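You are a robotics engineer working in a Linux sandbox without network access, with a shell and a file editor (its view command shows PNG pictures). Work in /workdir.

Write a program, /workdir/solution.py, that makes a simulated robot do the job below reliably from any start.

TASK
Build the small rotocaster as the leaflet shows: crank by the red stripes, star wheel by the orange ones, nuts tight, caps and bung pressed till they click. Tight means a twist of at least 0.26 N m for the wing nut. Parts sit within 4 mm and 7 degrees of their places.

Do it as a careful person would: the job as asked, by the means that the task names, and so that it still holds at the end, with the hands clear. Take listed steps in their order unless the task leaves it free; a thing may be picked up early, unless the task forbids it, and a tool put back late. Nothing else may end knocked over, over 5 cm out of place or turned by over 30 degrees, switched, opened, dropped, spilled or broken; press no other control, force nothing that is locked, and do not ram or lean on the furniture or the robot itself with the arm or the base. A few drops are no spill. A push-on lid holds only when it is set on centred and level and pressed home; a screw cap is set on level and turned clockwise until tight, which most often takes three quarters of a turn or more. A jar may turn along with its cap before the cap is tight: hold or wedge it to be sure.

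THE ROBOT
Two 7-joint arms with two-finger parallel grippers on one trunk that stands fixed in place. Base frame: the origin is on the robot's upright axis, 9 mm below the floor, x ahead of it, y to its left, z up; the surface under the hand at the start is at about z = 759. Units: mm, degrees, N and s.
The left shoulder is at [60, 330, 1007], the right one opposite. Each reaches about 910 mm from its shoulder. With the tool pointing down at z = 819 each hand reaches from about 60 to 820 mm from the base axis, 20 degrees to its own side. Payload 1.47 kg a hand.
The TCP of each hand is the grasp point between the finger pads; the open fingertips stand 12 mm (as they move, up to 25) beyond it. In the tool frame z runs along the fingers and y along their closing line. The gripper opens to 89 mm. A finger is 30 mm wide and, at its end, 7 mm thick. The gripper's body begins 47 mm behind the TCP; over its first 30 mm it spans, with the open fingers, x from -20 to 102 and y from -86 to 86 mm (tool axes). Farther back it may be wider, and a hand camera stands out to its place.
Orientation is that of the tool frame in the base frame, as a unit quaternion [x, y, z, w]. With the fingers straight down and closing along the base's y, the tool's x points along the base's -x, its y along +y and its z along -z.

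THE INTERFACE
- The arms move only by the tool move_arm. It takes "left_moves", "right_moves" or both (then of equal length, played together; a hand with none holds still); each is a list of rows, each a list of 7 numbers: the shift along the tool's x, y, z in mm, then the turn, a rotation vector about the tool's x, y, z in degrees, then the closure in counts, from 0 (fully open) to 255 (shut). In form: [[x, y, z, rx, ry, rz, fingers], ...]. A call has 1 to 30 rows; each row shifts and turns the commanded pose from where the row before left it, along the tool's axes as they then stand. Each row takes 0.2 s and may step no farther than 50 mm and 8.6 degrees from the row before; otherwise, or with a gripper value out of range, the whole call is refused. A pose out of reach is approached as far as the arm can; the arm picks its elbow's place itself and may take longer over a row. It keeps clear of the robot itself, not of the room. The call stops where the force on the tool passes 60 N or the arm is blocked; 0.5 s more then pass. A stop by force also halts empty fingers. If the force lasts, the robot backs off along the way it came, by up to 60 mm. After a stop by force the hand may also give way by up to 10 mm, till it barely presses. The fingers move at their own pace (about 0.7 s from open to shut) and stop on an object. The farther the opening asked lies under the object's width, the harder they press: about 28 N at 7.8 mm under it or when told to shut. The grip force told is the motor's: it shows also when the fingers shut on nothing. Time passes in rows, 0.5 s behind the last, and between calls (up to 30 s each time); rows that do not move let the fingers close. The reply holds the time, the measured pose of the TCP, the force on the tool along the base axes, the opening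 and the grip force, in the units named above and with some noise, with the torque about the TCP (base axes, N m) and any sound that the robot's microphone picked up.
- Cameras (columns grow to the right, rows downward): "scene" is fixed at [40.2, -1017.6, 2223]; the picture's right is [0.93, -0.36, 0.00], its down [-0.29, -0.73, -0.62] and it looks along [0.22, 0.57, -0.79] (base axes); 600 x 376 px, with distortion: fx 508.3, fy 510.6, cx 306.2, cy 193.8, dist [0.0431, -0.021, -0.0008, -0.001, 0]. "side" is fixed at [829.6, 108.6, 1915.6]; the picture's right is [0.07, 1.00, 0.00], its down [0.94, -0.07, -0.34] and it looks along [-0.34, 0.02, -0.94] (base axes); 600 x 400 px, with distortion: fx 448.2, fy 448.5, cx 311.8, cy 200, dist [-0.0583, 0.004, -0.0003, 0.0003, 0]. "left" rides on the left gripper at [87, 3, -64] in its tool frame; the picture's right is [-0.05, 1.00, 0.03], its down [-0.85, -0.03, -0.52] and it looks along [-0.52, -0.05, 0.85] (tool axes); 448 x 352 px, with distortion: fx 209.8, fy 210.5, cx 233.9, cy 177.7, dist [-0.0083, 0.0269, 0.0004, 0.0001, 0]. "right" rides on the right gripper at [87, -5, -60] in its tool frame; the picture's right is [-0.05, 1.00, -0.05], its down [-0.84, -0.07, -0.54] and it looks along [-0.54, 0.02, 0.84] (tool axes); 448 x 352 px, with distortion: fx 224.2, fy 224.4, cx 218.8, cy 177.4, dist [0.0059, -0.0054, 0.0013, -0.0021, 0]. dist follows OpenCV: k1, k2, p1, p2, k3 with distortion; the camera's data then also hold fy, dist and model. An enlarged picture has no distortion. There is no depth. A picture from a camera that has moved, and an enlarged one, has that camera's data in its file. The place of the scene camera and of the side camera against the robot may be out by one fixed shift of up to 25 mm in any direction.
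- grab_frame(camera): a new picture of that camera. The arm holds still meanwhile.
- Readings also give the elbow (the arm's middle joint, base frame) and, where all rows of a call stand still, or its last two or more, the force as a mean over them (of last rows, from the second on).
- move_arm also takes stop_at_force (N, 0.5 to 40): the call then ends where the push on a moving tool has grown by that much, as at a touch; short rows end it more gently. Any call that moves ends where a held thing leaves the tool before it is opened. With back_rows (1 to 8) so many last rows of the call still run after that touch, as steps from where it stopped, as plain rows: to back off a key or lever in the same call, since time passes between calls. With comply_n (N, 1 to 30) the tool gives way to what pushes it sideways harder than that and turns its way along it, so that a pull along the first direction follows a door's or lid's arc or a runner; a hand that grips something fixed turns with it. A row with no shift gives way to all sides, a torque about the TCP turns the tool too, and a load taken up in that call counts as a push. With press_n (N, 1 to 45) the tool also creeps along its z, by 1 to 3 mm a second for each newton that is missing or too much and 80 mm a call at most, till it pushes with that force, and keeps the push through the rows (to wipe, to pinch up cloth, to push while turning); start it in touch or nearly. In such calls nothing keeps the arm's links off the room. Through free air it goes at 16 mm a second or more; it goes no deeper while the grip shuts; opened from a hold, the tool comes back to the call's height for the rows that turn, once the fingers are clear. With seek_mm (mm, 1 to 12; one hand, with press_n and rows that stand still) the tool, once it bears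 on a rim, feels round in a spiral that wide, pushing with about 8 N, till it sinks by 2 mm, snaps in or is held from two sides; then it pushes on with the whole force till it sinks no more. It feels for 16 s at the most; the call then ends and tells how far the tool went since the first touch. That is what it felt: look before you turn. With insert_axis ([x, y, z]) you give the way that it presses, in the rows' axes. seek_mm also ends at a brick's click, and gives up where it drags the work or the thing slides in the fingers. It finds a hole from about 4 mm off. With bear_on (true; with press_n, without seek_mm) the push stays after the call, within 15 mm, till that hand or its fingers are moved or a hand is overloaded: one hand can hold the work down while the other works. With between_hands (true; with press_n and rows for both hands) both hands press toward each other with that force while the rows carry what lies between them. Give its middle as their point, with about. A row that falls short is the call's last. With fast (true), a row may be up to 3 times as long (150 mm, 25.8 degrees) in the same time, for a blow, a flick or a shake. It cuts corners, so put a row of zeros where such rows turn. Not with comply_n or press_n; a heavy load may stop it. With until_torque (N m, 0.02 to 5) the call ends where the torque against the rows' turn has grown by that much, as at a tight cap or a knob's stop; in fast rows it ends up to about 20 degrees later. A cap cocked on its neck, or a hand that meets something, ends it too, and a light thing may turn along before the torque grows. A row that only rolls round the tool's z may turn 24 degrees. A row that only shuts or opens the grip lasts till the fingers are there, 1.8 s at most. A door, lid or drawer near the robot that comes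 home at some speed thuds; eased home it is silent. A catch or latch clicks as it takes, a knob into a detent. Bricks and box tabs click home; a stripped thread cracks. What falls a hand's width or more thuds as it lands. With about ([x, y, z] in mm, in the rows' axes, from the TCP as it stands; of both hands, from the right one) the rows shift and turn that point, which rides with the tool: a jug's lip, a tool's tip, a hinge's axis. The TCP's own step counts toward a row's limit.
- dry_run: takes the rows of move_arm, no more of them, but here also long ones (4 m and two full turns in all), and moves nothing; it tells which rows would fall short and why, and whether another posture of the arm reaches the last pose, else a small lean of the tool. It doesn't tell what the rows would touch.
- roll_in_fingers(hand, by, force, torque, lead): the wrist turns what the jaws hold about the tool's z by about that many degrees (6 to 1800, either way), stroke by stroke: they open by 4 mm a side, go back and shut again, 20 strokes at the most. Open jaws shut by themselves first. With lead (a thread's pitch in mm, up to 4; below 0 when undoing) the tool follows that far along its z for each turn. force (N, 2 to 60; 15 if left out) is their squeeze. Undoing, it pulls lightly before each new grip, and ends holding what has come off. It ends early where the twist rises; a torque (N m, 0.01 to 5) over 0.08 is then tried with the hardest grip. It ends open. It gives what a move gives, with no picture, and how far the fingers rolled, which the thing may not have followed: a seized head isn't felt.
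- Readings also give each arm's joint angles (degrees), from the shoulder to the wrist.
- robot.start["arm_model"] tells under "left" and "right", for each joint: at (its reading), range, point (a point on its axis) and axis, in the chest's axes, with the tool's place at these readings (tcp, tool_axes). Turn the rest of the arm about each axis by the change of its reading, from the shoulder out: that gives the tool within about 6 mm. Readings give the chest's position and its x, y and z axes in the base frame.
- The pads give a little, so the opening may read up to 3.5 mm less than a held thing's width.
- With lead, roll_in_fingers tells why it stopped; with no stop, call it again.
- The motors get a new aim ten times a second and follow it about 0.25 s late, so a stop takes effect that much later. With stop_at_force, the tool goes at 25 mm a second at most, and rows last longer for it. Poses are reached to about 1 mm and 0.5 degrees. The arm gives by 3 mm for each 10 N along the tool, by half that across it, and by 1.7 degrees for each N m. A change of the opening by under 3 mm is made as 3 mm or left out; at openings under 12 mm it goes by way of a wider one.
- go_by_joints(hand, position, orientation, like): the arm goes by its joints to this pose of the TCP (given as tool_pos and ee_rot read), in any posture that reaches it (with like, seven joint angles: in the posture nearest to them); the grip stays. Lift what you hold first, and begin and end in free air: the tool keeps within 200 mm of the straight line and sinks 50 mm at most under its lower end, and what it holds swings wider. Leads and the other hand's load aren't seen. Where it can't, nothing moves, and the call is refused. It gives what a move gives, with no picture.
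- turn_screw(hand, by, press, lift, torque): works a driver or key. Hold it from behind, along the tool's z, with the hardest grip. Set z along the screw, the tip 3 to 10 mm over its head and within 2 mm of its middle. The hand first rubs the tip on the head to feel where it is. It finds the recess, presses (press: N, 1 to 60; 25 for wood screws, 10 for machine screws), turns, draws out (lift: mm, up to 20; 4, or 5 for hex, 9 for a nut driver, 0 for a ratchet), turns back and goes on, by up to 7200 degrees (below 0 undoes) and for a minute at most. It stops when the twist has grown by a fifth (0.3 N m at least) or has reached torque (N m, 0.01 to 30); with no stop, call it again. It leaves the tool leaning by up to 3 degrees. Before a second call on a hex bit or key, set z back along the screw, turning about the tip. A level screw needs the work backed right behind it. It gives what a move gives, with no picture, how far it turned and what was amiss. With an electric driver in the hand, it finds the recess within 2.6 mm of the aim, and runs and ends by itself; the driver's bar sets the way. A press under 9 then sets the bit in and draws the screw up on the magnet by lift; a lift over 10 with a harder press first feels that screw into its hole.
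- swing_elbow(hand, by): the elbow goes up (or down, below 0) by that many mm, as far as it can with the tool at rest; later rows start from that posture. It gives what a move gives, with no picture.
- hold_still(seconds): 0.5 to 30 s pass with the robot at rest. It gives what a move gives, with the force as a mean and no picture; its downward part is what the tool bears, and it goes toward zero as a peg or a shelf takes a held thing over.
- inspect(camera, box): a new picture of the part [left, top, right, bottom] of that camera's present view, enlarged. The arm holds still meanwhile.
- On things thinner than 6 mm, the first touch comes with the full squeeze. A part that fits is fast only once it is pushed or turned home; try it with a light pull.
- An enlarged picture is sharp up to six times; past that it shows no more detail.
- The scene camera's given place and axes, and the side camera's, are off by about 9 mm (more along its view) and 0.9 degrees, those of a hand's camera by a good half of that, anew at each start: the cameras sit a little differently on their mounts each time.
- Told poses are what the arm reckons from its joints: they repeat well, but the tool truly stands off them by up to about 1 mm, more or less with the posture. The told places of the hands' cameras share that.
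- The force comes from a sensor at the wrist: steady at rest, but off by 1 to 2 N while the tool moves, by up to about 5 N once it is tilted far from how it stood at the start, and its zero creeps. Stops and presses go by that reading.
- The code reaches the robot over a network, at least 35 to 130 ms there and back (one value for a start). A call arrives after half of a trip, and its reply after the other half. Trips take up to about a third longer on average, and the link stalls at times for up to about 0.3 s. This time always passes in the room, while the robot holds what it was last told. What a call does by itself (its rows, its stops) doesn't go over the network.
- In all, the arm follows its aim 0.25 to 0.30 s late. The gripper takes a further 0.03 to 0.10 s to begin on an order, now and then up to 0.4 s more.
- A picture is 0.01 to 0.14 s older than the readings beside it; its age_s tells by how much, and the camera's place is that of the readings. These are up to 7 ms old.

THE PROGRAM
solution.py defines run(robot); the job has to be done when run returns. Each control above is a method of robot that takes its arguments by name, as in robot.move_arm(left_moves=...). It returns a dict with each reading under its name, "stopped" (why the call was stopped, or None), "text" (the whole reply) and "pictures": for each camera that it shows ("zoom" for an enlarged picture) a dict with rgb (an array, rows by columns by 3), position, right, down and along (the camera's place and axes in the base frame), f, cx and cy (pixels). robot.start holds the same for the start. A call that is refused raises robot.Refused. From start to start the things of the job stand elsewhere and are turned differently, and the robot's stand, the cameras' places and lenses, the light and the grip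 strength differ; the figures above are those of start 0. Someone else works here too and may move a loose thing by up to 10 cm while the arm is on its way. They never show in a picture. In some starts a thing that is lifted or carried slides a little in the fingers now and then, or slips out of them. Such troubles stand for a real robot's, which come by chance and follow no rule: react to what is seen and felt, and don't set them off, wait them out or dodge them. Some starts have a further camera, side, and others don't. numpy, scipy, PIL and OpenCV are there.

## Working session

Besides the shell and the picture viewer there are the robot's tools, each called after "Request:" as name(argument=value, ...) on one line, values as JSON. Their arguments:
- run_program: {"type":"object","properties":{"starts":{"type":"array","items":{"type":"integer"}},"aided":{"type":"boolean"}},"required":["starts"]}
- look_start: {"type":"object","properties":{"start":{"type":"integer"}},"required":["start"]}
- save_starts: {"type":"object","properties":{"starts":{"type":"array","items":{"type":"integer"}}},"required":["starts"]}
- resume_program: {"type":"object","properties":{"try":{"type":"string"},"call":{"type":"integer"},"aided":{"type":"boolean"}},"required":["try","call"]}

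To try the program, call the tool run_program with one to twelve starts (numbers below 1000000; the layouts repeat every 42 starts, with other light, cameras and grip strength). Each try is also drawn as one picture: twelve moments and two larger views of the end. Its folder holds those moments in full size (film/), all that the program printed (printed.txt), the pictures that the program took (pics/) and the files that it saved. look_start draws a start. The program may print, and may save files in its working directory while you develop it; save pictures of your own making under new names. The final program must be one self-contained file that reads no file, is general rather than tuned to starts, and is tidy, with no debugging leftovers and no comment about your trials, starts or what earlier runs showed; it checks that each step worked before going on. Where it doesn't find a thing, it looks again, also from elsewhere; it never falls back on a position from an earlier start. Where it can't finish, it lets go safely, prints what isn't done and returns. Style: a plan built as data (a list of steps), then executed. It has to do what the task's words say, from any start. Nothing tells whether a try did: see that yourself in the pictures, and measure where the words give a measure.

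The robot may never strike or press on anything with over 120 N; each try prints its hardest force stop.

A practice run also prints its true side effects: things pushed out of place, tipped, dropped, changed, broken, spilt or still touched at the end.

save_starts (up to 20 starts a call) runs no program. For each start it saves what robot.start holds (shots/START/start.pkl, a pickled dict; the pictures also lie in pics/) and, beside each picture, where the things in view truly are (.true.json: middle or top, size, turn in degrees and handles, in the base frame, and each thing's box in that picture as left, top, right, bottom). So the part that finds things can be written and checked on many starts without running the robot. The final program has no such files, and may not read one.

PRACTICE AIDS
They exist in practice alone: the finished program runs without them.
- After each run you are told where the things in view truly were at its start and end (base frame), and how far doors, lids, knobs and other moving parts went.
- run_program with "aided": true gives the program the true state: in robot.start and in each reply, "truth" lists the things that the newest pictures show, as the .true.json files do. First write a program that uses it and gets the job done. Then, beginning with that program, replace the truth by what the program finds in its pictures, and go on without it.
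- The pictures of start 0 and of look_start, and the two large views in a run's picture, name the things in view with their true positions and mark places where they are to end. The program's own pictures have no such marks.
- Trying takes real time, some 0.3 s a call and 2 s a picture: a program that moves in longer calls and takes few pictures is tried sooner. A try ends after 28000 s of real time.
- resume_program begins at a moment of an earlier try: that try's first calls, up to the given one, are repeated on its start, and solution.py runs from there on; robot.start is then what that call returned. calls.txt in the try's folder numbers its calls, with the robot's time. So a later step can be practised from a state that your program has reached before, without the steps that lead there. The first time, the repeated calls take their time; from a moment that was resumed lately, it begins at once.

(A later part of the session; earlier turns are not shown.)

```bash
cd /workdir && cat src/d_arm.py src/e_bench.py
```

```text
# ---------------------------------------------------------------------------
# An arm with its gripper and camera
# ---------------------------------------------------------------------------

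FULL_GAP = 88.8
DOWN = np.diag([1.0, -1.0, -1.0])


class Trouble(Exception):
    """Something didn't work out; the step is looked at afresh."""


def tool_axes(yaw, lean=(0, 0, 0)):
    """Fingers down with the camera toward `yaw`, then leaning by a rotation vector."""
    return turn(lean) @ turn(Z * yaw) @ DOWN


def yaw_and_lean(T):
    lean = unit(np.cross(-Z, T[:3, 2])) * angle(-Z, T[:3, 2])
    return heading(turn(-lean) @ T[:3, 0]), lean


def tip_reach(gap):
    """How far the fingertips stand beyond the TCP; the fingers swing on links."""
    return np.sqrt(55 ** 2 - ((gap - 18) / 2) ** 2) - 29.9


def hand_boxes(gap):
    """The hand as (low corner, high corner) boxes in the tool frame; the first four are the fingers."""
    tip, half = tip_reach(gap), gap / 2
    finger = np.array([[(-16, half, tip - 42), (16, half + 7, tip)],
                       [(-8.5, half, tip - 46), (8.5, half + 13.5, tip - 8)],
                       [(-14, half + 1, tip - 75), (14, half + 26, tip - 41)],
                       [(-14, half + 1, tip - 85), (14, half + 38, tip - 49)],
                       [(-8, half + 1, tip - 95), (8, min(half + 51, 86), tip - 57)]])
    other = (finger * [1, -1, 1])
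    fingers = np.stack([finger, np.sort(other, axis=1)], 1).reshape(-1, 2, 3)
    body = [[(-24, -52, -80), (24, 52, -47)], [(-40, -52, -160), (40, 52, -80)],
            [(-60, -17, -127), (-30, 17, -76)], [(70, -22, -108), (112, 22, -64)],
            [(35, -8, -130), (80, 8, -88)], [(-46, -46, -290), (46, 46, -160)]]
    return np.vstack([fingers, body])


def box_corners(boxes):
    picks = np.array(list(itertools.product((0, 1), repeat=3)))
    return boxes[:, picks, [0, 1, 2]].reshape(-1, 3)


def box_distance(boxes, points):
    """The least distance between any of the boxes and any of the points."""
    if not len(points):
        return np.inf
    apart = np.maximum(np.maximum(boxes[:, None, 0] - points, points - boxes[:, None, 1]), 0)
    return np.sqrt(np.einsum("bpj,bpj->bp", apart, apart).min())


class Arm:
    def __init__(self, robot, side):
        self.robot, self.side, self.reading = robot, side, robot.start
        self.outward = 1 if side == "left" else -1
        model = robot.start["arm_model"][side]
        chest = pose(robot.start["chest position"], np.array(robot.start["chest axes"]).T)
        self.zero, self.limits = np.array(model["at"]), np.array(model["range"])
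        self.pivots, self.axes = carry(chest, model["point"]), unit(model["axis"]) @ chest[:3, :3].T
        self.zero_tool = chest @ pose(model["tcp"], np.array(model["tool_axes"]).T)
        self.shoulder = self.pivots[0]
        self.lens = View(robot.start["pictures"][side], self.tool)
        self.told_mount = self.mount = self.lens.mount
        self.aim, self.doubt, self.closure = self.tool, 1.0, 0
        self.parking = pose((260, self.outward * 620, 1120), tool_axes(self.outward * 57))
        self.load, self.hold, self.idle_force, self.heard = None, None, np.zeros(3), ""

    @property
    def tool(self):
        return pose(self.read("tool_pos"), Rotation.from_quat(self.read("ee_rot")).as_matrix())

    @property
    def gap(self):
        return float(self.read("finger_gap"))

    @property
    def force(self):
        return np.array(self.reading.get(self.side + "_mean force", self.read("contact_force")))

    def read(self, name):
        return np.array(self.reading[f"{self.side}_{name}"], float)

    # Kinematics

    def chain(self, joints):
        """The tool's pose and each joint's pivot and axis at these joint angles."""
        R, p, pivots, axes = np.eye(3), np.zeros(3), [], []
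        for pivot, axis, by in zip(self.pivots, self.axes, joints - self.zero):
            pivots.append(R @ pivot + p)
            axes.append(R @ axis)
            R = R @ turn(axis * by)
            p = pivots[-1] - R @ pivot
        return pose(p, R) @ self.zero_tool, np.array(pivots), np.array(axes)

    def solve(self, T, joints):
        """Joint angles near the given ones that put the tool at T, or None."""
        weights = np.array([1, 1, 1, 4, 4, 4])
        for _ in range(30):
            tool, pivots, axes = self.chain(joints)
            error = twist_between(tool, T) * weights
            if np.abs(error).max() < 0.5:
                return joints
            J = np.c_[np.radians(np.cross(axes, tool[:3, 3] - pivots)), axes].T * weights[:, None]
            step = J.T @ np.linalg.solve(J @ J.T + 0.02 * np.eye(6), error)
            joints = joints + step / max(1, np.abs(step).max() / 20)
        return None

    def bearing(self, T):
        return heading(T[:3, 3] - self.shoulder)

    def posture(self, T):
        """The elbow-up joint angles for a tool pose, or None if it is out of easy reach."""
        wrist = T[:3, 3] - 247 * T[:3, 2] - self.shoulder
        if np.linalg.norm(wrist) > 720:
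            return None
        bearing = heading(wrist)
        roll = wrap(yaw_and_lean(T)[0] - bearing)
        joints = self.solve(T, np.array([-self.outward * bearing, 10, 0, 105, 0, 65, self.outward * roll]))
        if joints is None:
            return None
        joints[6] = wrap(joints[6])
        return joints if self.slack(joints) > 0 else None

    def slack(self, joints):
        """How many degrees the joints keep from their ends, the elbow from being stretched."""
        ends = np.minimum(joints - self.limits[:, 0], self.limits[:, 1] - joints)
        return min(ends.min() - 4, ends[6] - 12, joints[3] - 40, 140 - joints[5])

    def strained(self):
        """Whether the elbow has wandered far from where it belongs."""
        easy = self.posture(self.aim)
        return easy is not None and np.linalg.norm(self.chain(easy)[1][3] - self.read("elbow")) > 70

    def within_reach(self, T):
        """T, drawn toward the shoulder or pushed off it as far as the wrist needs."""
        wrist = T[:3, 3] - 247 * T[:3, 2] - self.shoulder
        out, farthest = np.hypot(*wrist[:2]), np.sqrt(max(655 ** 2 - wrist[2] ** 2, 250 ** 2))
        if not 210 < out < farthest and self.posture(T) is None:
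            return shifted(T, unit(wrist * [1, 1, 0]) * (np.clip(out, 210, farthest) - out))
        return T

    def between(self, A, B):
        """Poses on the way from A to B, rolling the way round that the wrist can."""
        (yaw_a, lean_a), (yaw_b, lean_b) = yaw_and_lean(A), yaw_and_lean(B)
        joints = self.posture(B)
        rolls = [self.outward * self.read("joint angles")[6], 0 if joints is None else self.outward * joints[6]]
        yaw_a, yaw_b = [self.bearing(T) + roll + wrap(yaw - self.bearing(T) - roll)
                        for T, yaw, roll in zip((A, B), (yaw_a, yaw_b), rolls)]
        turning = np.hypot(yaw_b - yaw_a, np.linalg.norm(lean_b - lean_a))
        share = np.linspace(0, 1, int(max(np.linalg.norm(B[:3, 3] - A[:3, 3]) / 35, turning / 7.5)) + 2)
        return [pose(A[:3, 3] + k * (B[:3, 3] - A[:3, 3]),
                     tool_axes(yaw_a + k * (yaw_b - yaw_a), lean_a + k * (lean_b - lean_a))) for k in share]

    # Moving

    def rows(self, path, stride):
        """Rows of move_arm that lead from the commanded pose through the poses of the path."""
        rows, here = [], self.aim
        for T in path:
            shift, by = T[:3, 3] - here[:3, 3], rotvec(inverse(here) @ T)
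            n = int(np.ceil(max(np.linalg.norm(shift) / stride, np.linalg.norm(by) / 8.4) - 1e-6))
            rows += [[*shift / n @ here[:3, :3] @ turn(by * i / n), *by / n] for i in range(n)]
            here = T
        return rows

    def set_gap(self, gap):
        """The opening that the fingers take from the next move on."""
        self.closure = int(np.clip(round(255 * (1 - gap / FULL_GAP)), 0, 255))

    def send(self, rows, **options):
        rows = [[float(v) for v in row] + [self.closure] for row in rows]
        self.reading = self.robot.move_arm(**{self.side + "_moves": rows}, **options)
        self.heard += self.reading["text"]
        return self.reading["stopped"]

    def move(self, *path, stride=45, **options):
        """Goes through free air; True unless something stopped it."""
        rows = self.rows(path, stride) + [[0] * 6]
        self.doubt += (0.003 * np.linalg.norm(path[-1][:3, 3] - self.aim[:3, 3])) ** 2 + 1e-3
        self.aim = path[-1]
        if any(self.send(rows[i:i + 30], **options) for i in range(0, len(rows), 30)):
            self.aim, self.doubt = self.tool, 1.0
            return False
        miss = twist_between(self.aim, self.tool)
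        arrived = np.abs(miss).max() < 2.5 or self.doubt > 5
        gain = self.doubt / (self.doubt + 0.12) if arrived else 1.0
        self.aim = nudged(self.aim, miss * np.repeat([gain, max(gain, 0.5)], 3))
        self.doubt = 0.12 * gain
        return arrived

    def settle(self, T, point, way):
        """Goes to T, and tries again while this point of the tool ends off the line along `way`."""
        for _ in range(4):
            self.move(T)
            miss = carry(T, point) - carry(self.tool, point)
            if np.linalg.norm(np.cross(miss, way)) < 0.35:
                return
            T = shifted(T, -0.4 * way)

    def advance(self, way, distance, force):
        """Goes straight on till it is pushed back with this force; True if it was."""
        n = int(np.clip(distance / 4, 1, 29)) + 1
        touched = self.send([[*way @ self.aim[:3, :3] * distance / n, 0, 0, 0]] * n, stop_at_force=force)
        gone = (self.tool - self.aim)[:3, 3] @ way if touched else distance
        self.aim = shifted(self.aim, way * gone)
        return bool(touched)

    def press(self, way, force, seconds=1.0, **options):
        """Pushes along `way` with this force, then eases off."""
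        self.send([[0] * 6] * int(seconds * 5), press_n=force, insert_axis=(way @ self.aim[:3, :3]).tolist(), **options)
        reached = self.tool
        give = (self.force - self.idle_force) @ reached[:3, :3] * [0.15, 0.15, 0.3]
        self.aim, self.doubt = reached @ pose(-give), 1.0
        self.move(reached)
        return reached

    def grip(self, gap):
        self.set_gap(gap)
        self.send([[0] * 6] * 2)

    def raise_elbow(self):
        self.reading = self.robot.swing_elbow(hand=self.side, by=200)

    def rejoin(self, T):
        """Goes to T by the joints, ending elbow-up."""
        if self.posture(T) is None:
            raise Trouble(f"a pose is out of the {self.side} arm's reach")
        self.reading = self.robot.go_by_joints(
            hand=self.side, position=T[:3, 3].tolist(), like=self.posture(T).tolist(),
            orientation=Rotation.from_matrix(T[:3, :3]).as_quat().tolist())
        self.aim, self.doubt = self.tool, 1.0

    # Looking

    def fingers(self, gap=None):
        """The fingers as a shape, a little enlarged, to tell what they hide."""
        boxes = hand_boxes(self.gap if gap is None else gap)[:6] + [[-1.2], [1.2]]
        return Screen([box(*extents.T) for extents in boxes])

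    def picture(self, window=None):
        """A picture from the hand: all of it, or the window (left, top, right, bottom) enlarged."""
        if window is None:
            picture = self.robot.grab_frame(camera=self.side)["pictures"][self.side]
        else:
            window = [int(round(v)) for v in window]
            picture = self.robot.inspect(camera=self.side, box=window)["pictures"]["zoom"]
        view = View(picture, camera_pose(picture) @ inverse(self.told_mount), self.mount)
        view.arm, view.screens = self, [(self.fingers(), view.carrier)]
        return view

    def look(self, points, margin=1.25):
        """An enlarged picture that takes in these points."""
        size = self.lens.size
        pixels = np.clip(self.lens.project(points, self.tool @ self.mount), 0, size)
        half = size * np.clip((np.ptp(pixels, axis=0) * margin / size).max(), 1 / 6, 0.995) / 2
        middle = np.clip((pixels.min(0) + pixels.max(0)) / 2, half, size - half)
        return self.picture([*middle - half, *middle + half])

    def with_camera_at(self, eye, R):
        return pose(eye - R @ self.mount[:3, 3], R)
# ---------------------------------------------------------------------------
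# The bench: what stands on it, and how to get about without touching it
# ---------------------------------------------------------------------------

CELL, CORNER, CELLS = 5, np.array([-100, -1000]), (280, 400)
USUAL_TABLE = 750


def cells(points):
    return tuple(np.clip((points[:, :2] - CORNER) / CELL + 0.5, 0, np.array(CELLS) - 1).astype(int).T)


def cell_points(z):
    return np.dstack([*(np.indices(CELLS) * CELL + CORNER[:, None, None]), np.full(CELLS, z)])


@functools.lru_cache(maxsize=None)
def hand_points(gap):
    """Points at most 45 mm apart throughout the hand."""
    return np.vstack([list(itertools.product(*[np.linspace(a, b, int((b - a) / 45) + 2) for a, b in extents.T]))
                      for extents in hand_boxes(gap)])


class Thing:
    def __init__(self, name, shape, T):
        self.name, self.shape, self.pose, self.built = name, shape, T, False

    @property
    def middle(self):
        return carry(self.pose, self.shape.middle)


class Obstacles:
    """The table, the robot's trunk and some things, as they stand at one moment."""

    def __init__(self, things, table):
        self.things, self.table = things, table
        self.points = np.vstack([np.zeros((1, 3))] + [carry(thing.pose, thing.shape.skin) for thing in things])
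        heights = np.full(CELLS, table + (0 if things else 200), np.float32)
        heights[cell_points(0)[..., 0] < 110] = 1080
        np.maximum.at(heights, cells(self.points), self.points[:, 2])
        self.heights = cv2.dilate(heights, cv2.getStructuringElement(cv2.MORPH_ELLIPSE, (13, 13)))

    def clearance(self, T, gap):
        """How far the hand at T keeps from everything, up to 25 mm."""
        boxes = hand_boxes(gap)
        corners = carry(T, box_corners(boxes))
        near = ((self.points > corners.min(0) - 25) & (self.points < corners.max(0) + 25)).all(1)
        room = min(25, corners[:, 2].min() - self.table, box_distance(boxes, carry(inverse(T), self.points[near])))
        for thing in self.things:
            near = np.linalg.norm(corners - thing.middle, axis=1) < thing.shape.radius + room
            if room > 0 and near.any():
                room = min(room, thing.shape.outside(carry(inverse(thing.pose), corners[near])))
        return room

    def rise(self, T, points):
        """How far the tool must rise from T for these points of its frame to pass over everything."""
        points = carry(T, points)
        return max((self.heights[cells(points)] - points[:, 2]).max() + 22, 0)


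class Bench:
    def __init__(self, robot):
        self.arms = [Arm(robot, side) for side in ("left", "right")]
        self.things, self.placed, self.active = [], {}, None
        self.table, self.scale, self.shapes, self.bare = USUAL_TABLE, 1.0, {}, np.zeros(CELLS, np.float32)

    def shape(self, name):
        if (name, self.scale) not in self.shapes:
            self.shapes[name, self.scale] = Shape(LEAFLET) if name == "leaflet" else Shape(SOLIDS[name], self.scale)
        return self.shapes[name, self.scale]

    def sized(self, T):
        """A pose within the nominal kit, for the kit at hand."""
        return pose(T[:3, 3] * self.scale, T[:3, :3])

    def add(self, name, T):
        self.things.append(Thing(name, self.shape(name), T))
        return self.things[-1]

    def named(self, name):
        return [thing for thing in self.things if thing.name == name]

    def screens(self, *left_out):
        return [(thing.shape, thing.pose) for thing in self.things if thing not in left_out]

    def obstacles(self, *left_out):
        return Obstacles([thing for thing in self.things if thing not in left_out], self.table)

    def route(self, arm, T):
        """Poses that lead up from where the hand is, over everything on the way, and down to T."""
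        obstacles, points = self.obstacles(arm.load), np.vstack([hand_points(0), hand_points(int(arm.gap))])
        if arm.load:
            points = np.vstack([points, carry(arm.hold, arm.load.shape.skin[::3])])
        path = arm.between(arm.aim, T)
        rises = np.array([obstacles.rise(P, points) for P in path])
        levels = rises + [P[2, 3] for P in path]
        levels = np.minimum(np.maximum.accumulate(levels), np.maximum.accumulate(levels[::-1])[::-1])
        path = [shifted(P, Z * (level - P[2, 3])) for P, level in zip(path, levels)]
        inner = [arm.within_reach(P) for P in path[1:-1]]
        return [path[0], *[shifted(P, Z * obstacles.rise(P, points)) for P in inner], path[-1], T]

    def travel(self, arm, T):
        """Takes the hand to T, a pose with free air above it, once the other arm is out of the way."""
        if self.active not in (None, arm):
            self.park(self.active)
        self.active, path = arm, self.route(arm, T)
        if not arm.move(*path[:-1]):
            if np.linalg.norm(arm.aim[:3, 3] - path[-2][:3, 3]) > 40:
                raise Trouble(f"the {arm.side} arm was held up on its way")
            arm.rejoin(path[-2])
        if arm.strained():
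            arm.raise_elbow()
        if path[-2][2, 3] > T[2, 3] + 0.5 and not arm.move(T):
            raise Trouble(f"the {arm.side} hand can't get down to its place")

    def park(self, arm):
        self.travel(arm, arm.parking)
        self.active = None
```

```bash
cd /workdir && cat src/f_survey.py src/g_planning.py src/h_handling.py src/i_plan.py
```

```text
# ---------------------------------------------------------------------------
# Looking over the bench
# ---------------------------------------------------------------------------

# Where the cameras look down from, each as (x, y to the arm's own side, roll).
FIRST_LOOK = [(350, 500, -45), (600, 575, 45), (550, 425, -90), (600, 125, -90), (500, 125, -45)]
SECOND_LOOK = [(450, 550, 90), (720, 450, -45), (700, 220, 0), (450, 275, 0), (350, 80, 45)]
# Close views of the board, each as (roll, lean sideways, lean outward).
CALIBRATION_LOOKS = [(-135, 0, 0), (-90, 32, 0), (-45, 0, -15), (0, 0, -40), (45, -32, 0), (90, 0, 20), (135, 0, -10)]
TALL_PARTS = ["inner frame", "rest", "upright"]
CREDIBLE = 0.36


def looking_down(arm, eye, roll):
    """The tool pose that has the camera at the eye, or as near as it gets, looking about straight down."""
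    R = turn(Z * (heading(eye - arm.shoulder) + arm.outward * roll)) @ tool_axes(0, Y * -30)
    return arm.within_reach(arm.with_camera_at(eye, R))


def look_over(bench, places):
    views = []
    for arm in sorted(bench.arms, key=lambda arm: arm is not bench.active):
        arm.set_gap(0)
        for x, y, roll in places:
            bench.travel(arm, looking_down(arm, np.array([x, y * arm.outward, bench.table + 440]), roll))
            views.append(arm.picture())
    return views


def ranked(shape, poses, views, screens, kind):
    """(merit, pose) for each of the poses once it is fitted to all views; the best comes first."""
    results, slack = [], 5 + shape.radius / 12
    for T in poses:
        T = fit(shape, T, views, on_table(0.6 * slack, min(10, 400 / shape.radius)), screens, slack)
        usual = max(T[2, :3] @ R @ up for R in kind.symmetry for up in kind.ups) > 0.95
        results.append((merit(shape, T, views, screens) * (1 if usual else 0.85), T))
    return sorted(results, key=lambda result: -result[0])


def calibrate(bench, views):
    """Fits the board's place, the kit's size, the table's height and the cameras' mounts together."""
    board, sightings = bench.placed["board"], []
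    for view in views:
        T, screens = board.pose, bench.screens(board)
        for slack in (25, 8):
            T = fit(board.shape, T, [view], np.array([1, 1, 1, 0.1, 0.1, 0.1]) * slack / 2.5, screens, slack)
        points = board.shape.points[visible_edges(view, board.shape, T, screens)[0]]
        if len(points) > 350 and support(board.shape, T, [view], screens) > 0.68:
            sightings.append((view, points[::30] / bench.scale, view.project(carry(T, points[::30]))))
    spread = np.r_[20, 20, 20, 5, 0.1, np.tile([5, 5, 6, 0.5, 0.5, 0.5], 2)]

    def unpack(x):
        x = x * spread
        mounts = {arm: nudged(arm.told_mount, twist) for arm, twist in zip(bench.arms, x[5:].reshape(2, 6))}
        return nudged(board.pose, [*x[:3], 0, 0, x[3]]), bench.scale + x[4], mounts

    def misses(x):
        T, scale, mounts = unpack(x)
        return np.concatenate([x / 4] + [
            (view.project(carry(T, points * scale), view.carrier @ mounts[view.arm]) - pixels).ravel()
            * view.grain(board.middle) / (0.2 + 0.001 * np.linalg.norm(view.eye - board.middle))
            for view, points, pixels in sightings])

    board.pose, bench.scale, mounts = unpack(least_squares(misses, 0 * spread, loss="soft_l1").x)
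    board.shape, bench.table = bench.shape("board"), board.pose[2, 3]
    for view in views:
        view.mount = view.arm.mount = mounts[view.arm]


def find_board(bench, views):
    """Finds the board while neither its size nor the table's height is known."""
    shape, kind, best = bench.shape("board"), Kind(1, "red", SINGLE), (0.25, None, None)
    for view in sorted(views, key=lambda view: -(view.palette["wood"] * view.palette.over_table).sum())[:4]:
        for T in distinct(spot(view, shape, kind, [Z], [bench.table], []), shape, kind, 3):
            for slack in (25, 10):
                T = fit(shape, T, [view], [slack / 2, slack / 2, slack, 0.5, 0.5, 2], slack=slack)
            best = max(best, (merit(shape, T, [view], []), T, view.eye), key=lambda entry: entry[0])
    _, T, eye = best
    if T is not None:
        bench.scale = (eye[2] - bench.table) / (eye[2] - T[2, 3])
        T = pose(eye + (T[:3, 3] - eye) * bench.scale, turn(Z * heading(T[:3, 0])))
        bench.placed["board"] = bench.add("board", T)
        calibrate(bench, views)
    return T is not None


def map_table(bench, views):
    """Notes where bare table was seen, and finds the leaflet by the gap that its foot leaves in that."""
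    points = cell_points(bench.table)
    for view in views:
        pixels = view.project(points)
        bare = view.palette["table"] * view.palette.over_table * ~blind(view, [])
        bench.bare = np.maximum(bench.bare, sample(bare, pixels) * view.shows(pixels))
    evidence, best = np.float32(bench.bare > 0.5), (-np.inf, None)
    board = bench.placed["board"]
    paint(evidence, np.array(cells(carry(board.pose, board.shape.vertices))[::-1]).T, 0.6)
    for yaw in range(-30, 31, 3):
        offsets = np.dstack([*(np.indices((121, 121)) - 60) * CELL]) @ turn(Z * yaw)[:2, :2]
        ahead, aside = offsets[..., 0], np.abs(offsets[..., 1])
        zones = [(-2, (ahead > 0) & (ahead < 180) & (aside < 207)), (1, (ahead < 0) & (ahead > -30) & (aside < 207)),
                 (1, (ahead > 0) & (ahead < 150) & (aside > 207) & (aside < 240))]
        scores = cv2.filter2D(evidence, -1, sum(weight * zone / zone.sum() for weight, zone in zones))
        _, score, _, at = cv2.minMaxLoc(scores)
        best = max(best, (score, pose(points[at[::-1]], turn(Z * yaw))), key=lambda entry: entry[0])
    bench.add("leaflet", fit(bench.shape("leaflet"), best[1], views, on_table(8, 2), bench.screens(), 15))


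def find_rack(bench, views):
    shape, kind, screens = bench.shape("full rack"), Kind(1, "wood", SINGLE), bench.screens()
    trials = [trial for view in views for trial in spot(view, shape, kind, [Z], [bench.table], screens)]
    for score, T in ranked(shape, distinct(trials, shape, kind, 4), views, screens, kind)[:1]:
        if score > CREDIBLE:
            bench.add("rack", T)


def candidates(bench, name, views, thorough, left_out=()):
    """(merit, pose) for all that looks like this part and is no other known thing; the best comes first."""
    shape, kind, results = bench.shape(name), KINDS[name], []
    for rack in bench.named("rack"):
        places = [rack.pose @ bench.sized(T) for part, T in RACK_PLACES if part == name]
        results += ranked(shape, places, views, bench.screens(rack, *left_out), kind)
    if thorough or sum(score > CREDIBLE for score, _ in results) < kind.count:
        grounds = [(bench.table, ())] + [(bench.table + 21 * bench.scale, [bench.placed["board"]])] * thorough
        for level, ground in grounds:
            screens, ups = bench.screens(*ground, *left_out), kind.ups + kind.odd_ups * thorough
            trials = [(score, T) for view in views for score, T in spot(view, shape, kind, ups, [level], screens)
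                      if on_board(bench, carry(T, shape.middle)) == bool(ground)]
            results += ranked(shape, distinct(trials, shape, kind, 4 * kind.count + 3), views, screens, kind)
    return sorted(results, key=lambda result: -result[0])


def on_board(bench, point):
    board = bench.placed["board"]
    return bool((np.abs(carry(inverse(board.pose), point)) < board.shape.vertices.max(0))[:2].all())


def missing(bench):
    return [name for name, kind in KINDS.items() if len(bench.named(name)) < kind.count]


def find_parts(bench, views, names, thorough=False):
    """Adds the parts that the views show and that are not known yet."""
    if not bench.named("rack"):
        find_rack(bench, views)
    for name in names:
        for score, T in candidates(bench, name, views, thorough):
            middle = carry(T, bench.shape(name).middle)
            if score > CREDIBLE and name in missing(bench) and all(
                    np.linalg.norm(middle - other.middle) > min(other.shape.radius, 40) for other in bench.named(name)):
                bench.add(name, T).score = score


def board_close_ups(bench, arm):
    board, obstacles = bench.placed["board"], bench.obstacles()
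    toward = turn(Z * arm.bearing(board.pose))
    for roll, sideways, outward in CALIBRATION_LOOKS:
        R = toward @ tool_axes(roll, (sideways, outward, 0))
        T = arm.with_camera_at(board.middle - 170 * R @ unit([-0.3, 0, 1]), R)
        for _ in range(2):
            T = arm.within_reach(T)
            T = shifted(T, Z * obstacles.rise(shifted(T, -12 * Z), hand_points(0)))
        if arm.posture(T) is not None:
            bench.travel(arm, T)
            yield arm.look(carry(board.pose, board.shape.vertices), 1.0)


def survey(bench):
    """Finds everything on the bench and calibrates the hand cameras."""
    for arm in bench.arms:
        arm.move(shifted(arm.aim, Z * max(1080 - arm.aim[2, 3], 1)))
        arm.rejoin(arm.parking)
    views = look_over(bench, FIRST_LOOK)
    if not find_board(bench, views):
        views += look_over(bench, SECOND_LOOK)
        if not find_board(bench, views):
            raise Trouble("the base board is nowhere to be seen")
    map_table(bench, views)
    find_parts(bench, views, TALL_PARTS)
    close_ups = [view for arm in bench.arms[::-1] for view in board_close_ups(bench, arm)]
    for _ in range(2):
        calibrate(bench, views + close_ups)
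    del bench.things[1:]
    map_table(bench, views)
    find_parts(bench, views, KINDS)
    if missing(bench):
        find_parts(bench, views + look_over(bench, SECOND_LOOK), missing(bench), thorough=True)
# ---------------------------------------------------------------------------
# Choosing the arm and the grip
# ---------------------------------------------------------------------------

# A point between the pads, the closing line, the width there, how far the fingertips may go past
# the point, and how much worse this grip is than the best.
Grip = collections.namedtuple("Grip", "point axis width deepest cost", defaults=(0,))
CAP_GRIPS = [Grip((0, 0, 11), X, 38.6, 8), Grip((0, 0, 14), Y, 14.2, 5.5, 1)]
GRIPS = {
    "peg": [Grip((0, 0, 38), Y, 14, 14)],
    "rest": [Grip((0, 0, 102), Y, 36, 20)],
    "upright": [Grip((0, 0, 125), Y, 15, 20), Grip((0, 0, 134), X, 28, 8, 2)],
    "outer frame": [grip for a, b in itertools.product((1, -1), repeat=2) for grip in (
        Grip((106.5 * a, 38 * b, 17), X, 14.2, 14), Grip((36 * a, 78.1 * b, 8), Y, 14, 5.5, 3))],
    "inner frame": [Grip((x, y, 17), Y, 12.1, 14) for x in (-28, 28) for y in (-52.15, 52.15)],
    "blue cap": CAP_GRIPS, "black cap": CAP_GRIPS,
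    "crank": [Grip((35, -52, 0), Y, 17.8, 5.5), Grip((7.8, 0, 0), X, 15.6, 5.5, 2)],
    "star wheel": [Grip((0, 0, 17), X, 42.4, 36), Grip((0, 0, 13), Y, 14, 14, 1)],
    "lower mould": [Grip((0, 0, 16), Y, 53.8, 11), Grip((0, 0, 16), X, 69.8, 11, 1)],
    "upper mould": [Grip((0, 0, 16), Y, 53.8, 11), Grip((0, 0, 16), X, 69.8, 11, 1)],
    "batten": [Grip((0, 0, 5.5), Y, 32, 3.5), Grip((28, 0, 5.5), Y, 32, 3.5, 3)],
    "wing nut": [Grip((0, 0, 16), Y, 3.2, 3.5)],
    "bung": [Grip((0, 0, 18), Y, 18, 8)],
}
DEPTHS, SIDE_SHIFTS = (36, 20, 14, 11, 8, 5.5, 3.5, 1.5), (0, -6, 6, -11, 11)
MOST_LEAN = 62

# hold is the part's pose in the tool frame; start and goal are its poses before and after.
Transfer = collections.namedtuple("Transfer", "cost arm hold width start goal")


def alike(thing, T):
    """All poses in which the thing looks as it does at T."""
    middle = thing.shape.middle
    return [T @ pose(middle - R @ middle, R) for R in KINDS[thing.name].symmetry]


def lean_cost(R):
    """Leaning is bad, the more so with the camera low; pads that slope can't be trusted."""
    lean = angle(R[:3, 2], -Z)
    return (lean / 18) ** 2 + 4 * min(R[2, 0], 0) ** 2 if lean < MOST_LEAN and abs(R[2, 1]) < 0.3 else np.inf


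def reach_cost(arm, T, rise):
    """How awkward T and the way down to it are for the arm."""
    slack = np.inf
    for P in (T, shifted(T, Z * rise)):
        joints = arm.posture(P)
        if joints is None:
            return np.inf
        slack = min(slack, arm.slack(joints))
    return max(20 - slack, 0) * 0.2


def room_cost(obstacles, T, width, back=0 * Z):
    """How tight it is for the hand at T, shut and a little open, coming from above and then from `back`."""
    room = obstacles.clearance(T, width)
    for offset in (0 * Z, back + 12 * Z, back + 35 * Z, back + 80 * Z) + (back,) * bool(back.any()):
        if room > 1.2:
            room = min(room, obstacles.clearance(shifted(T, offset), width + 9))
    return max(4 - room, 0) if room > 1.2 else np.inf


def orientations(grip):
    """The ways in which the tool may point at a grip, as rotations within the part."""
    for side, tilt in itertools.product((1, -1), np.arange(0, 360, 7.5)):
        y, z = side * grip.axis, turn(grip.axis * tilt) @ -Z
        yield np.column_stack([np.cross(y, z), y, z])


def plan_transfer(bench, thing, start, goal, back=0 * Z, worst=45.0, arms=None):
    """The best way to take the thing at start and set it at goal with one grip, or None."""
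    obstacles, itself = bench.obstacles(thing), Obstacles([Thing(thing.name, thing.shape, np.eye(4))], -1e3)
    ends, options, best = [alike(thing, start), alike(thing, goal)], [], None
    for grip in GRIPS[thing.name]:
        for R in orientations(grip):
            leans = [[(lean_cost(T[:3, :3] @ R), T) for T in poses] for poses in ends]
            options.append((grip.cost + sum(min(cost for cost, _ in end) for end in leans), grip, R, leans))
    for least, grip, R, leans in sorted(options, key=lambda option: option[0]):
        width, point = grip.width * bench.scale, np.array(grip.point) * bench.scale
        seats = sorted((0.15 * abs(aside) + 3 * np.log(grip.deepest / depth + 1) - 2,
                        pose(point + R @ [aside, 0, depth * bench.scale - tip_reach(width)], R).tolist())
                       for depth in DEPTHS if depth <= grip.deepest for aside in SIDE_SHIFTS)
        for arm in arms or bench.arms:
            if least >= worst:
                return best
            reachable = [reachable_ends(arm, obstacles, thing, end, np.array(seats[0][1])) for end in leans]
            for seat_cost, G in seats if all(reachable) else ():
                G, total, chosen = np.array(G), grip.cost + seat_cost, []
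                if total + reachable[0][0][0] + reachable[1][0][0] >= worst or itself.clearance(G, width + 3) < 1:
                    continue
                for end, way_in in zip(reachable, (0 * Z, back)):
                    cost, T = roomiest(obstacles, end, G, width, way_in, worst - total)
                    total, chosen = total + cost, chosen + [T]
                if total < worst:
                    worst, best = total - 0.3, Transfer(total, arm, inverse(G), width, *chosen)
    return best


def reachable_ends(arm, obstacles, thing, ends, G):
    """(cost, pose) for those of the part's poses at which the arm can hold it by G; the best comes first."""
    points = np.vstack([hand_points(40), carry(inverse(G), thing.shape.vertices)])
    ends = [(cost + reach_cost(arm, T @ G, max(obstacles.rise(T @ G, points), 50)), T)
            for cost, T in ends if cost < np.inf]
    return sorted((end for end in ends if end[0] < np.inf), key=lambda end: end[0])


def roomiest(obstacles, ends, G, width, back, worst):
    best = (np.inf, None)
    for cost, T in ends:
        if cost < min(best[0] - 0.3, worst):
            best = min(best, (cost + room_cost(obstacles, T @ G, width, back), T), key=lambda end: end[0])
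    return best
# ---------------------------------------------------------------------------
# Taking, carrying and setting down
# ---------------------------------------------------------------------------

SEEN = 0.5


def corners(thing, T=None):
    return carry(thing.pose if T is None else T, thing.shape.vertices)


def over(bench, arm, T, least):
    """T, raised by at least so much, and till the hand and its load are above everything."""
    points = hand_points(40)
    if arm.load:
        points = np.vstack([points, carry(arm.hold, arm.load.shape.vertices)])
    return shifted(T, Z * max(bench.obstacles(arm.load).rise(T, points), least))


def sight(bench, arm, thing, spread, slack):
    """Fits a thing to a fresh close picture; returns its pose and how well the picture bears that out."""
    view = arm.look(np.vstack([corners(thing) + offset for offset in slack * np.array([X, -X, Y, -Y])]), 1.1)
    screens = bench.screens(thing)
    T = fit(thing.shape, thing.pose, [view], spread, screens, slack)
    return T, support(thing.shape, T, [view], screens)


def sight_build(bench, arm):
    """Follows the board, with all that is built on it, in case it has been shifted."""
    board = bench.placed["board"]
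    T, score = sight(bench, arm, board, on_table(6, 2), 12)
    if score < SEEN:
        raise Trouble("the board isn't where it was")
    change = T @ inverse(board.pose)
    for thing in bench.placed.values():
        thing.pose = change @ thing.pose


def fit_in_hand(bench, arm, view, slack):
    """Finds how the load sits between the pads."""
    thing, tool = arm.load, view.carrier
    screens, pads = bench.screens(thing), carry(tool, Z * (tip_reach(arm.gap) - 6))
    spread = [slack / 2, 0.5, slack / 4, 0.2, slack / 2, 0.2]
    thing.pose = fit(thing.shape, tool @ arm.hold, [view], spread, screens, slack, tool[:3, :3], pads)
    arm.hold = inverse(tool) @ thing.pose
    return support(thing.shape, thing.pose, [view], screens)


def opening(bench, thing, T, width):
    """The widest useful gap with which the hand has room on its way down to T."""
    obstacles = bench.obstacles(thing)
    gaps = [min(width + extra, FULL_GAP) for extra in (20, 14, 9, 6)]
    return max(gaps, key=lambda gap: min((gap - width) / 2, *(
        obstacles.clearance(shifted(T, Z * up), gap) + 0.01 * gap for up in (4, 15, 35))))


def take(bench, thing, transfer):
    """Picks a thing up; False if it turns out not to lie where the transfer was planned for."""
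    arm, grasp = transfer.arm, transfer.start @ inverse(transfer.hold)
    arm.set_gap(min(transfer.width + 30, FULL_GAP))
    bench.travel(arm, over(bench, arm, grasp, 55))
    T, score = sight(bench, arm, thing, on_table(4), 7)
    if score < SEEN:
        raise Trouble(f"the {thing.name} isn't where it was")
    grasp, thing.pose = T @ inverse(thing.pose) @ grasp, T
    arm.set_gap(opening(bench, thing, grasp, transfer.width))
    fingertips = carry(grasp, box_corners(hand_boxes(transfer.width)[:2]))[:, 2].min()
    drop = corners(thing)[:, 2].max() + 8 - fingertips
    arm.settle(shifted(grasp, Z * drop), Z * 20, -Z)
    if arm.advance(-Z, arm.aim[2, 3] - grasp[2, 3], 7):
        raise Trouble(f"the fingers met something on their way round the {thing.name}")
    arm.grip(0)
    if not -4.5 < arm.gap - transfer.width < 2:
        raise Trouble(f"the fingers missed the {thing.name}")
    offset = carry(inverse(arm.tool), grasp[:3, 3]) * [1, 0, 1]
    arm.load, arm.hold = thing, shifted(transfer.hold, offset)
    arm.move(shifted(arm.aim, Z * 30), stride=10)
    return True


def let_go(bench, arm):
    thing, arm.load = arm.load, None
    thing.pose = arm.tool @ arm.hold
    arm.grip(opening(bench, thing, arm.tool, arm.gap + 2))
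    arm.move(shifted(arm.aim, Z * 20), stride=8)
    arm.move(over(bench, arm, arm.aim, 35))


def insert(bench, step, transfer):
    arm, host, thing = transfer.arm, bench.placed[step.host], transfer.arm.load
    within, depth = inverse(host.pose) @ transfer.goal, step.depth * bench.scale
    way = host.pose[:3, :3] @ step.way

    def short_of_place(host_pose, distance):
        return shifted(host_pose @ within @ inverse(arm.hold), -way * distance)

    bench.travel(arm, over(bench, arm, short_of_place(host.pose, depth + 10), 25))
    thing.pose = arm.tool @ arm.hold
    if fit_in_hand(bench, arm, arm.look(corners(thing), 1.5), 6) < SEEN:
        raise Trouble(f"the {thing.name} has slipped")
    sight_build(bench, arm)
    arm.move(over(bench, arm, short_of_place(host.pose, depth + 5), 25), short_of_place(host.pose, depth + 5), stride=20)
    thing.pose = arm.tool @ arm.hold
    view = arm.look(np.vstack([corners(thing), corners(thing, host.pose @ within)]), 1.5)
    fit_in_hand(bench, arm, view, 2)
    seen = fit(host.shape, host.pose, [view], [1, 1, 0.5, 0.05, 0.05, 0.3], bench.screens(host), 3,
               pivot=carry(host.pose @ within, thing.shape.middle))
    arm.settle(short_of_place(seen, depth + 3), carry(arm.hold, 0 * Z), way)
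    arm.idle_force = arm.force
    home = short_of_place(seen, 0)
    return home, way
# ---------------------------------------------------------------------------
# The build, in the leaflet's order
# ---------------------------------------------------------------------------

# A part goes to the pose `at` within its host. It goes in along `way` (in the host's axes), and first
# meets the host `depth` mm short of its place. `finish` tells how it is made fast.
Step = collections.namedtuple("Step", "label part host at depth finish way", defaults=("set", -Z))
ACROSS = turn(Z * 90)
PLAN = [
    Step("peg", "peg", "board", pose((22, 0, 7)), 14),
    Step("orange-side rest", "rest", "board", pose((0, -68.1, 9)), 12),
    Step("plain-side rest", "rest", "board", pose((0, 68.1, 9)), 12),
    Step("red-side upright", "upright", "board", pose((130.1, 0, 9), ACROSS), 34),
    Step("plain-side upright", "upright", "board", pose((-130.1, 0, 9), ACROSS), 34),
    Step("outer frame", "outer frame", "board", pose((0, 0, 127.8)), 12),
    Step("inner frame", "inner frame", "outer frame", pose(), 12),
    Step("red-side blue cap", "blue cap", "red-side upright", pose((0, 0, 134.5)), 7.5, "click"),
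    Step("plain-side blue cap", "blue cap", "plain-side upright", pose((0, 0, 134.5)), 7.5, "click"),
    Step("orange-side black cap", "black cap", "outer frame", pose((0, -78.1, 14.8)), 8, "click"),
    Step("plain-side black cap", "black cap", "outer frame", pose((0, 78.1, 14.8)), 8, "click"),
    Step("crank", "crank", "outer frame", pose((143, 0, 18)), 18, "push", -X),
    Step("star wheel", "star wheel", "inner frame", pose((0, -98, 18)), 18, "push", Y),
    Step("lower mould", "lower mould", "inner frame", pose((0, 0, 6)), 8),
    Step("upper mould", "upper mould", "lower mould", pose((0, 0, 21.8)), 6),
    Step("batten", "batten", "inner frame", pose((0, 0, 49.6)), 19),
    Step("first wing nut", "wing nut", "inner frame", pose((50.2, 0, 59.6)), 9, "screw"),
    Step("second wing nut", "wing nut", "inner frame", pose((-50.2, 0, 59.6)), 9, "screw"),
    Step("bung", "bung", "upper mould", pose((0, 0, 21.8)), 16, "click"),
]
```

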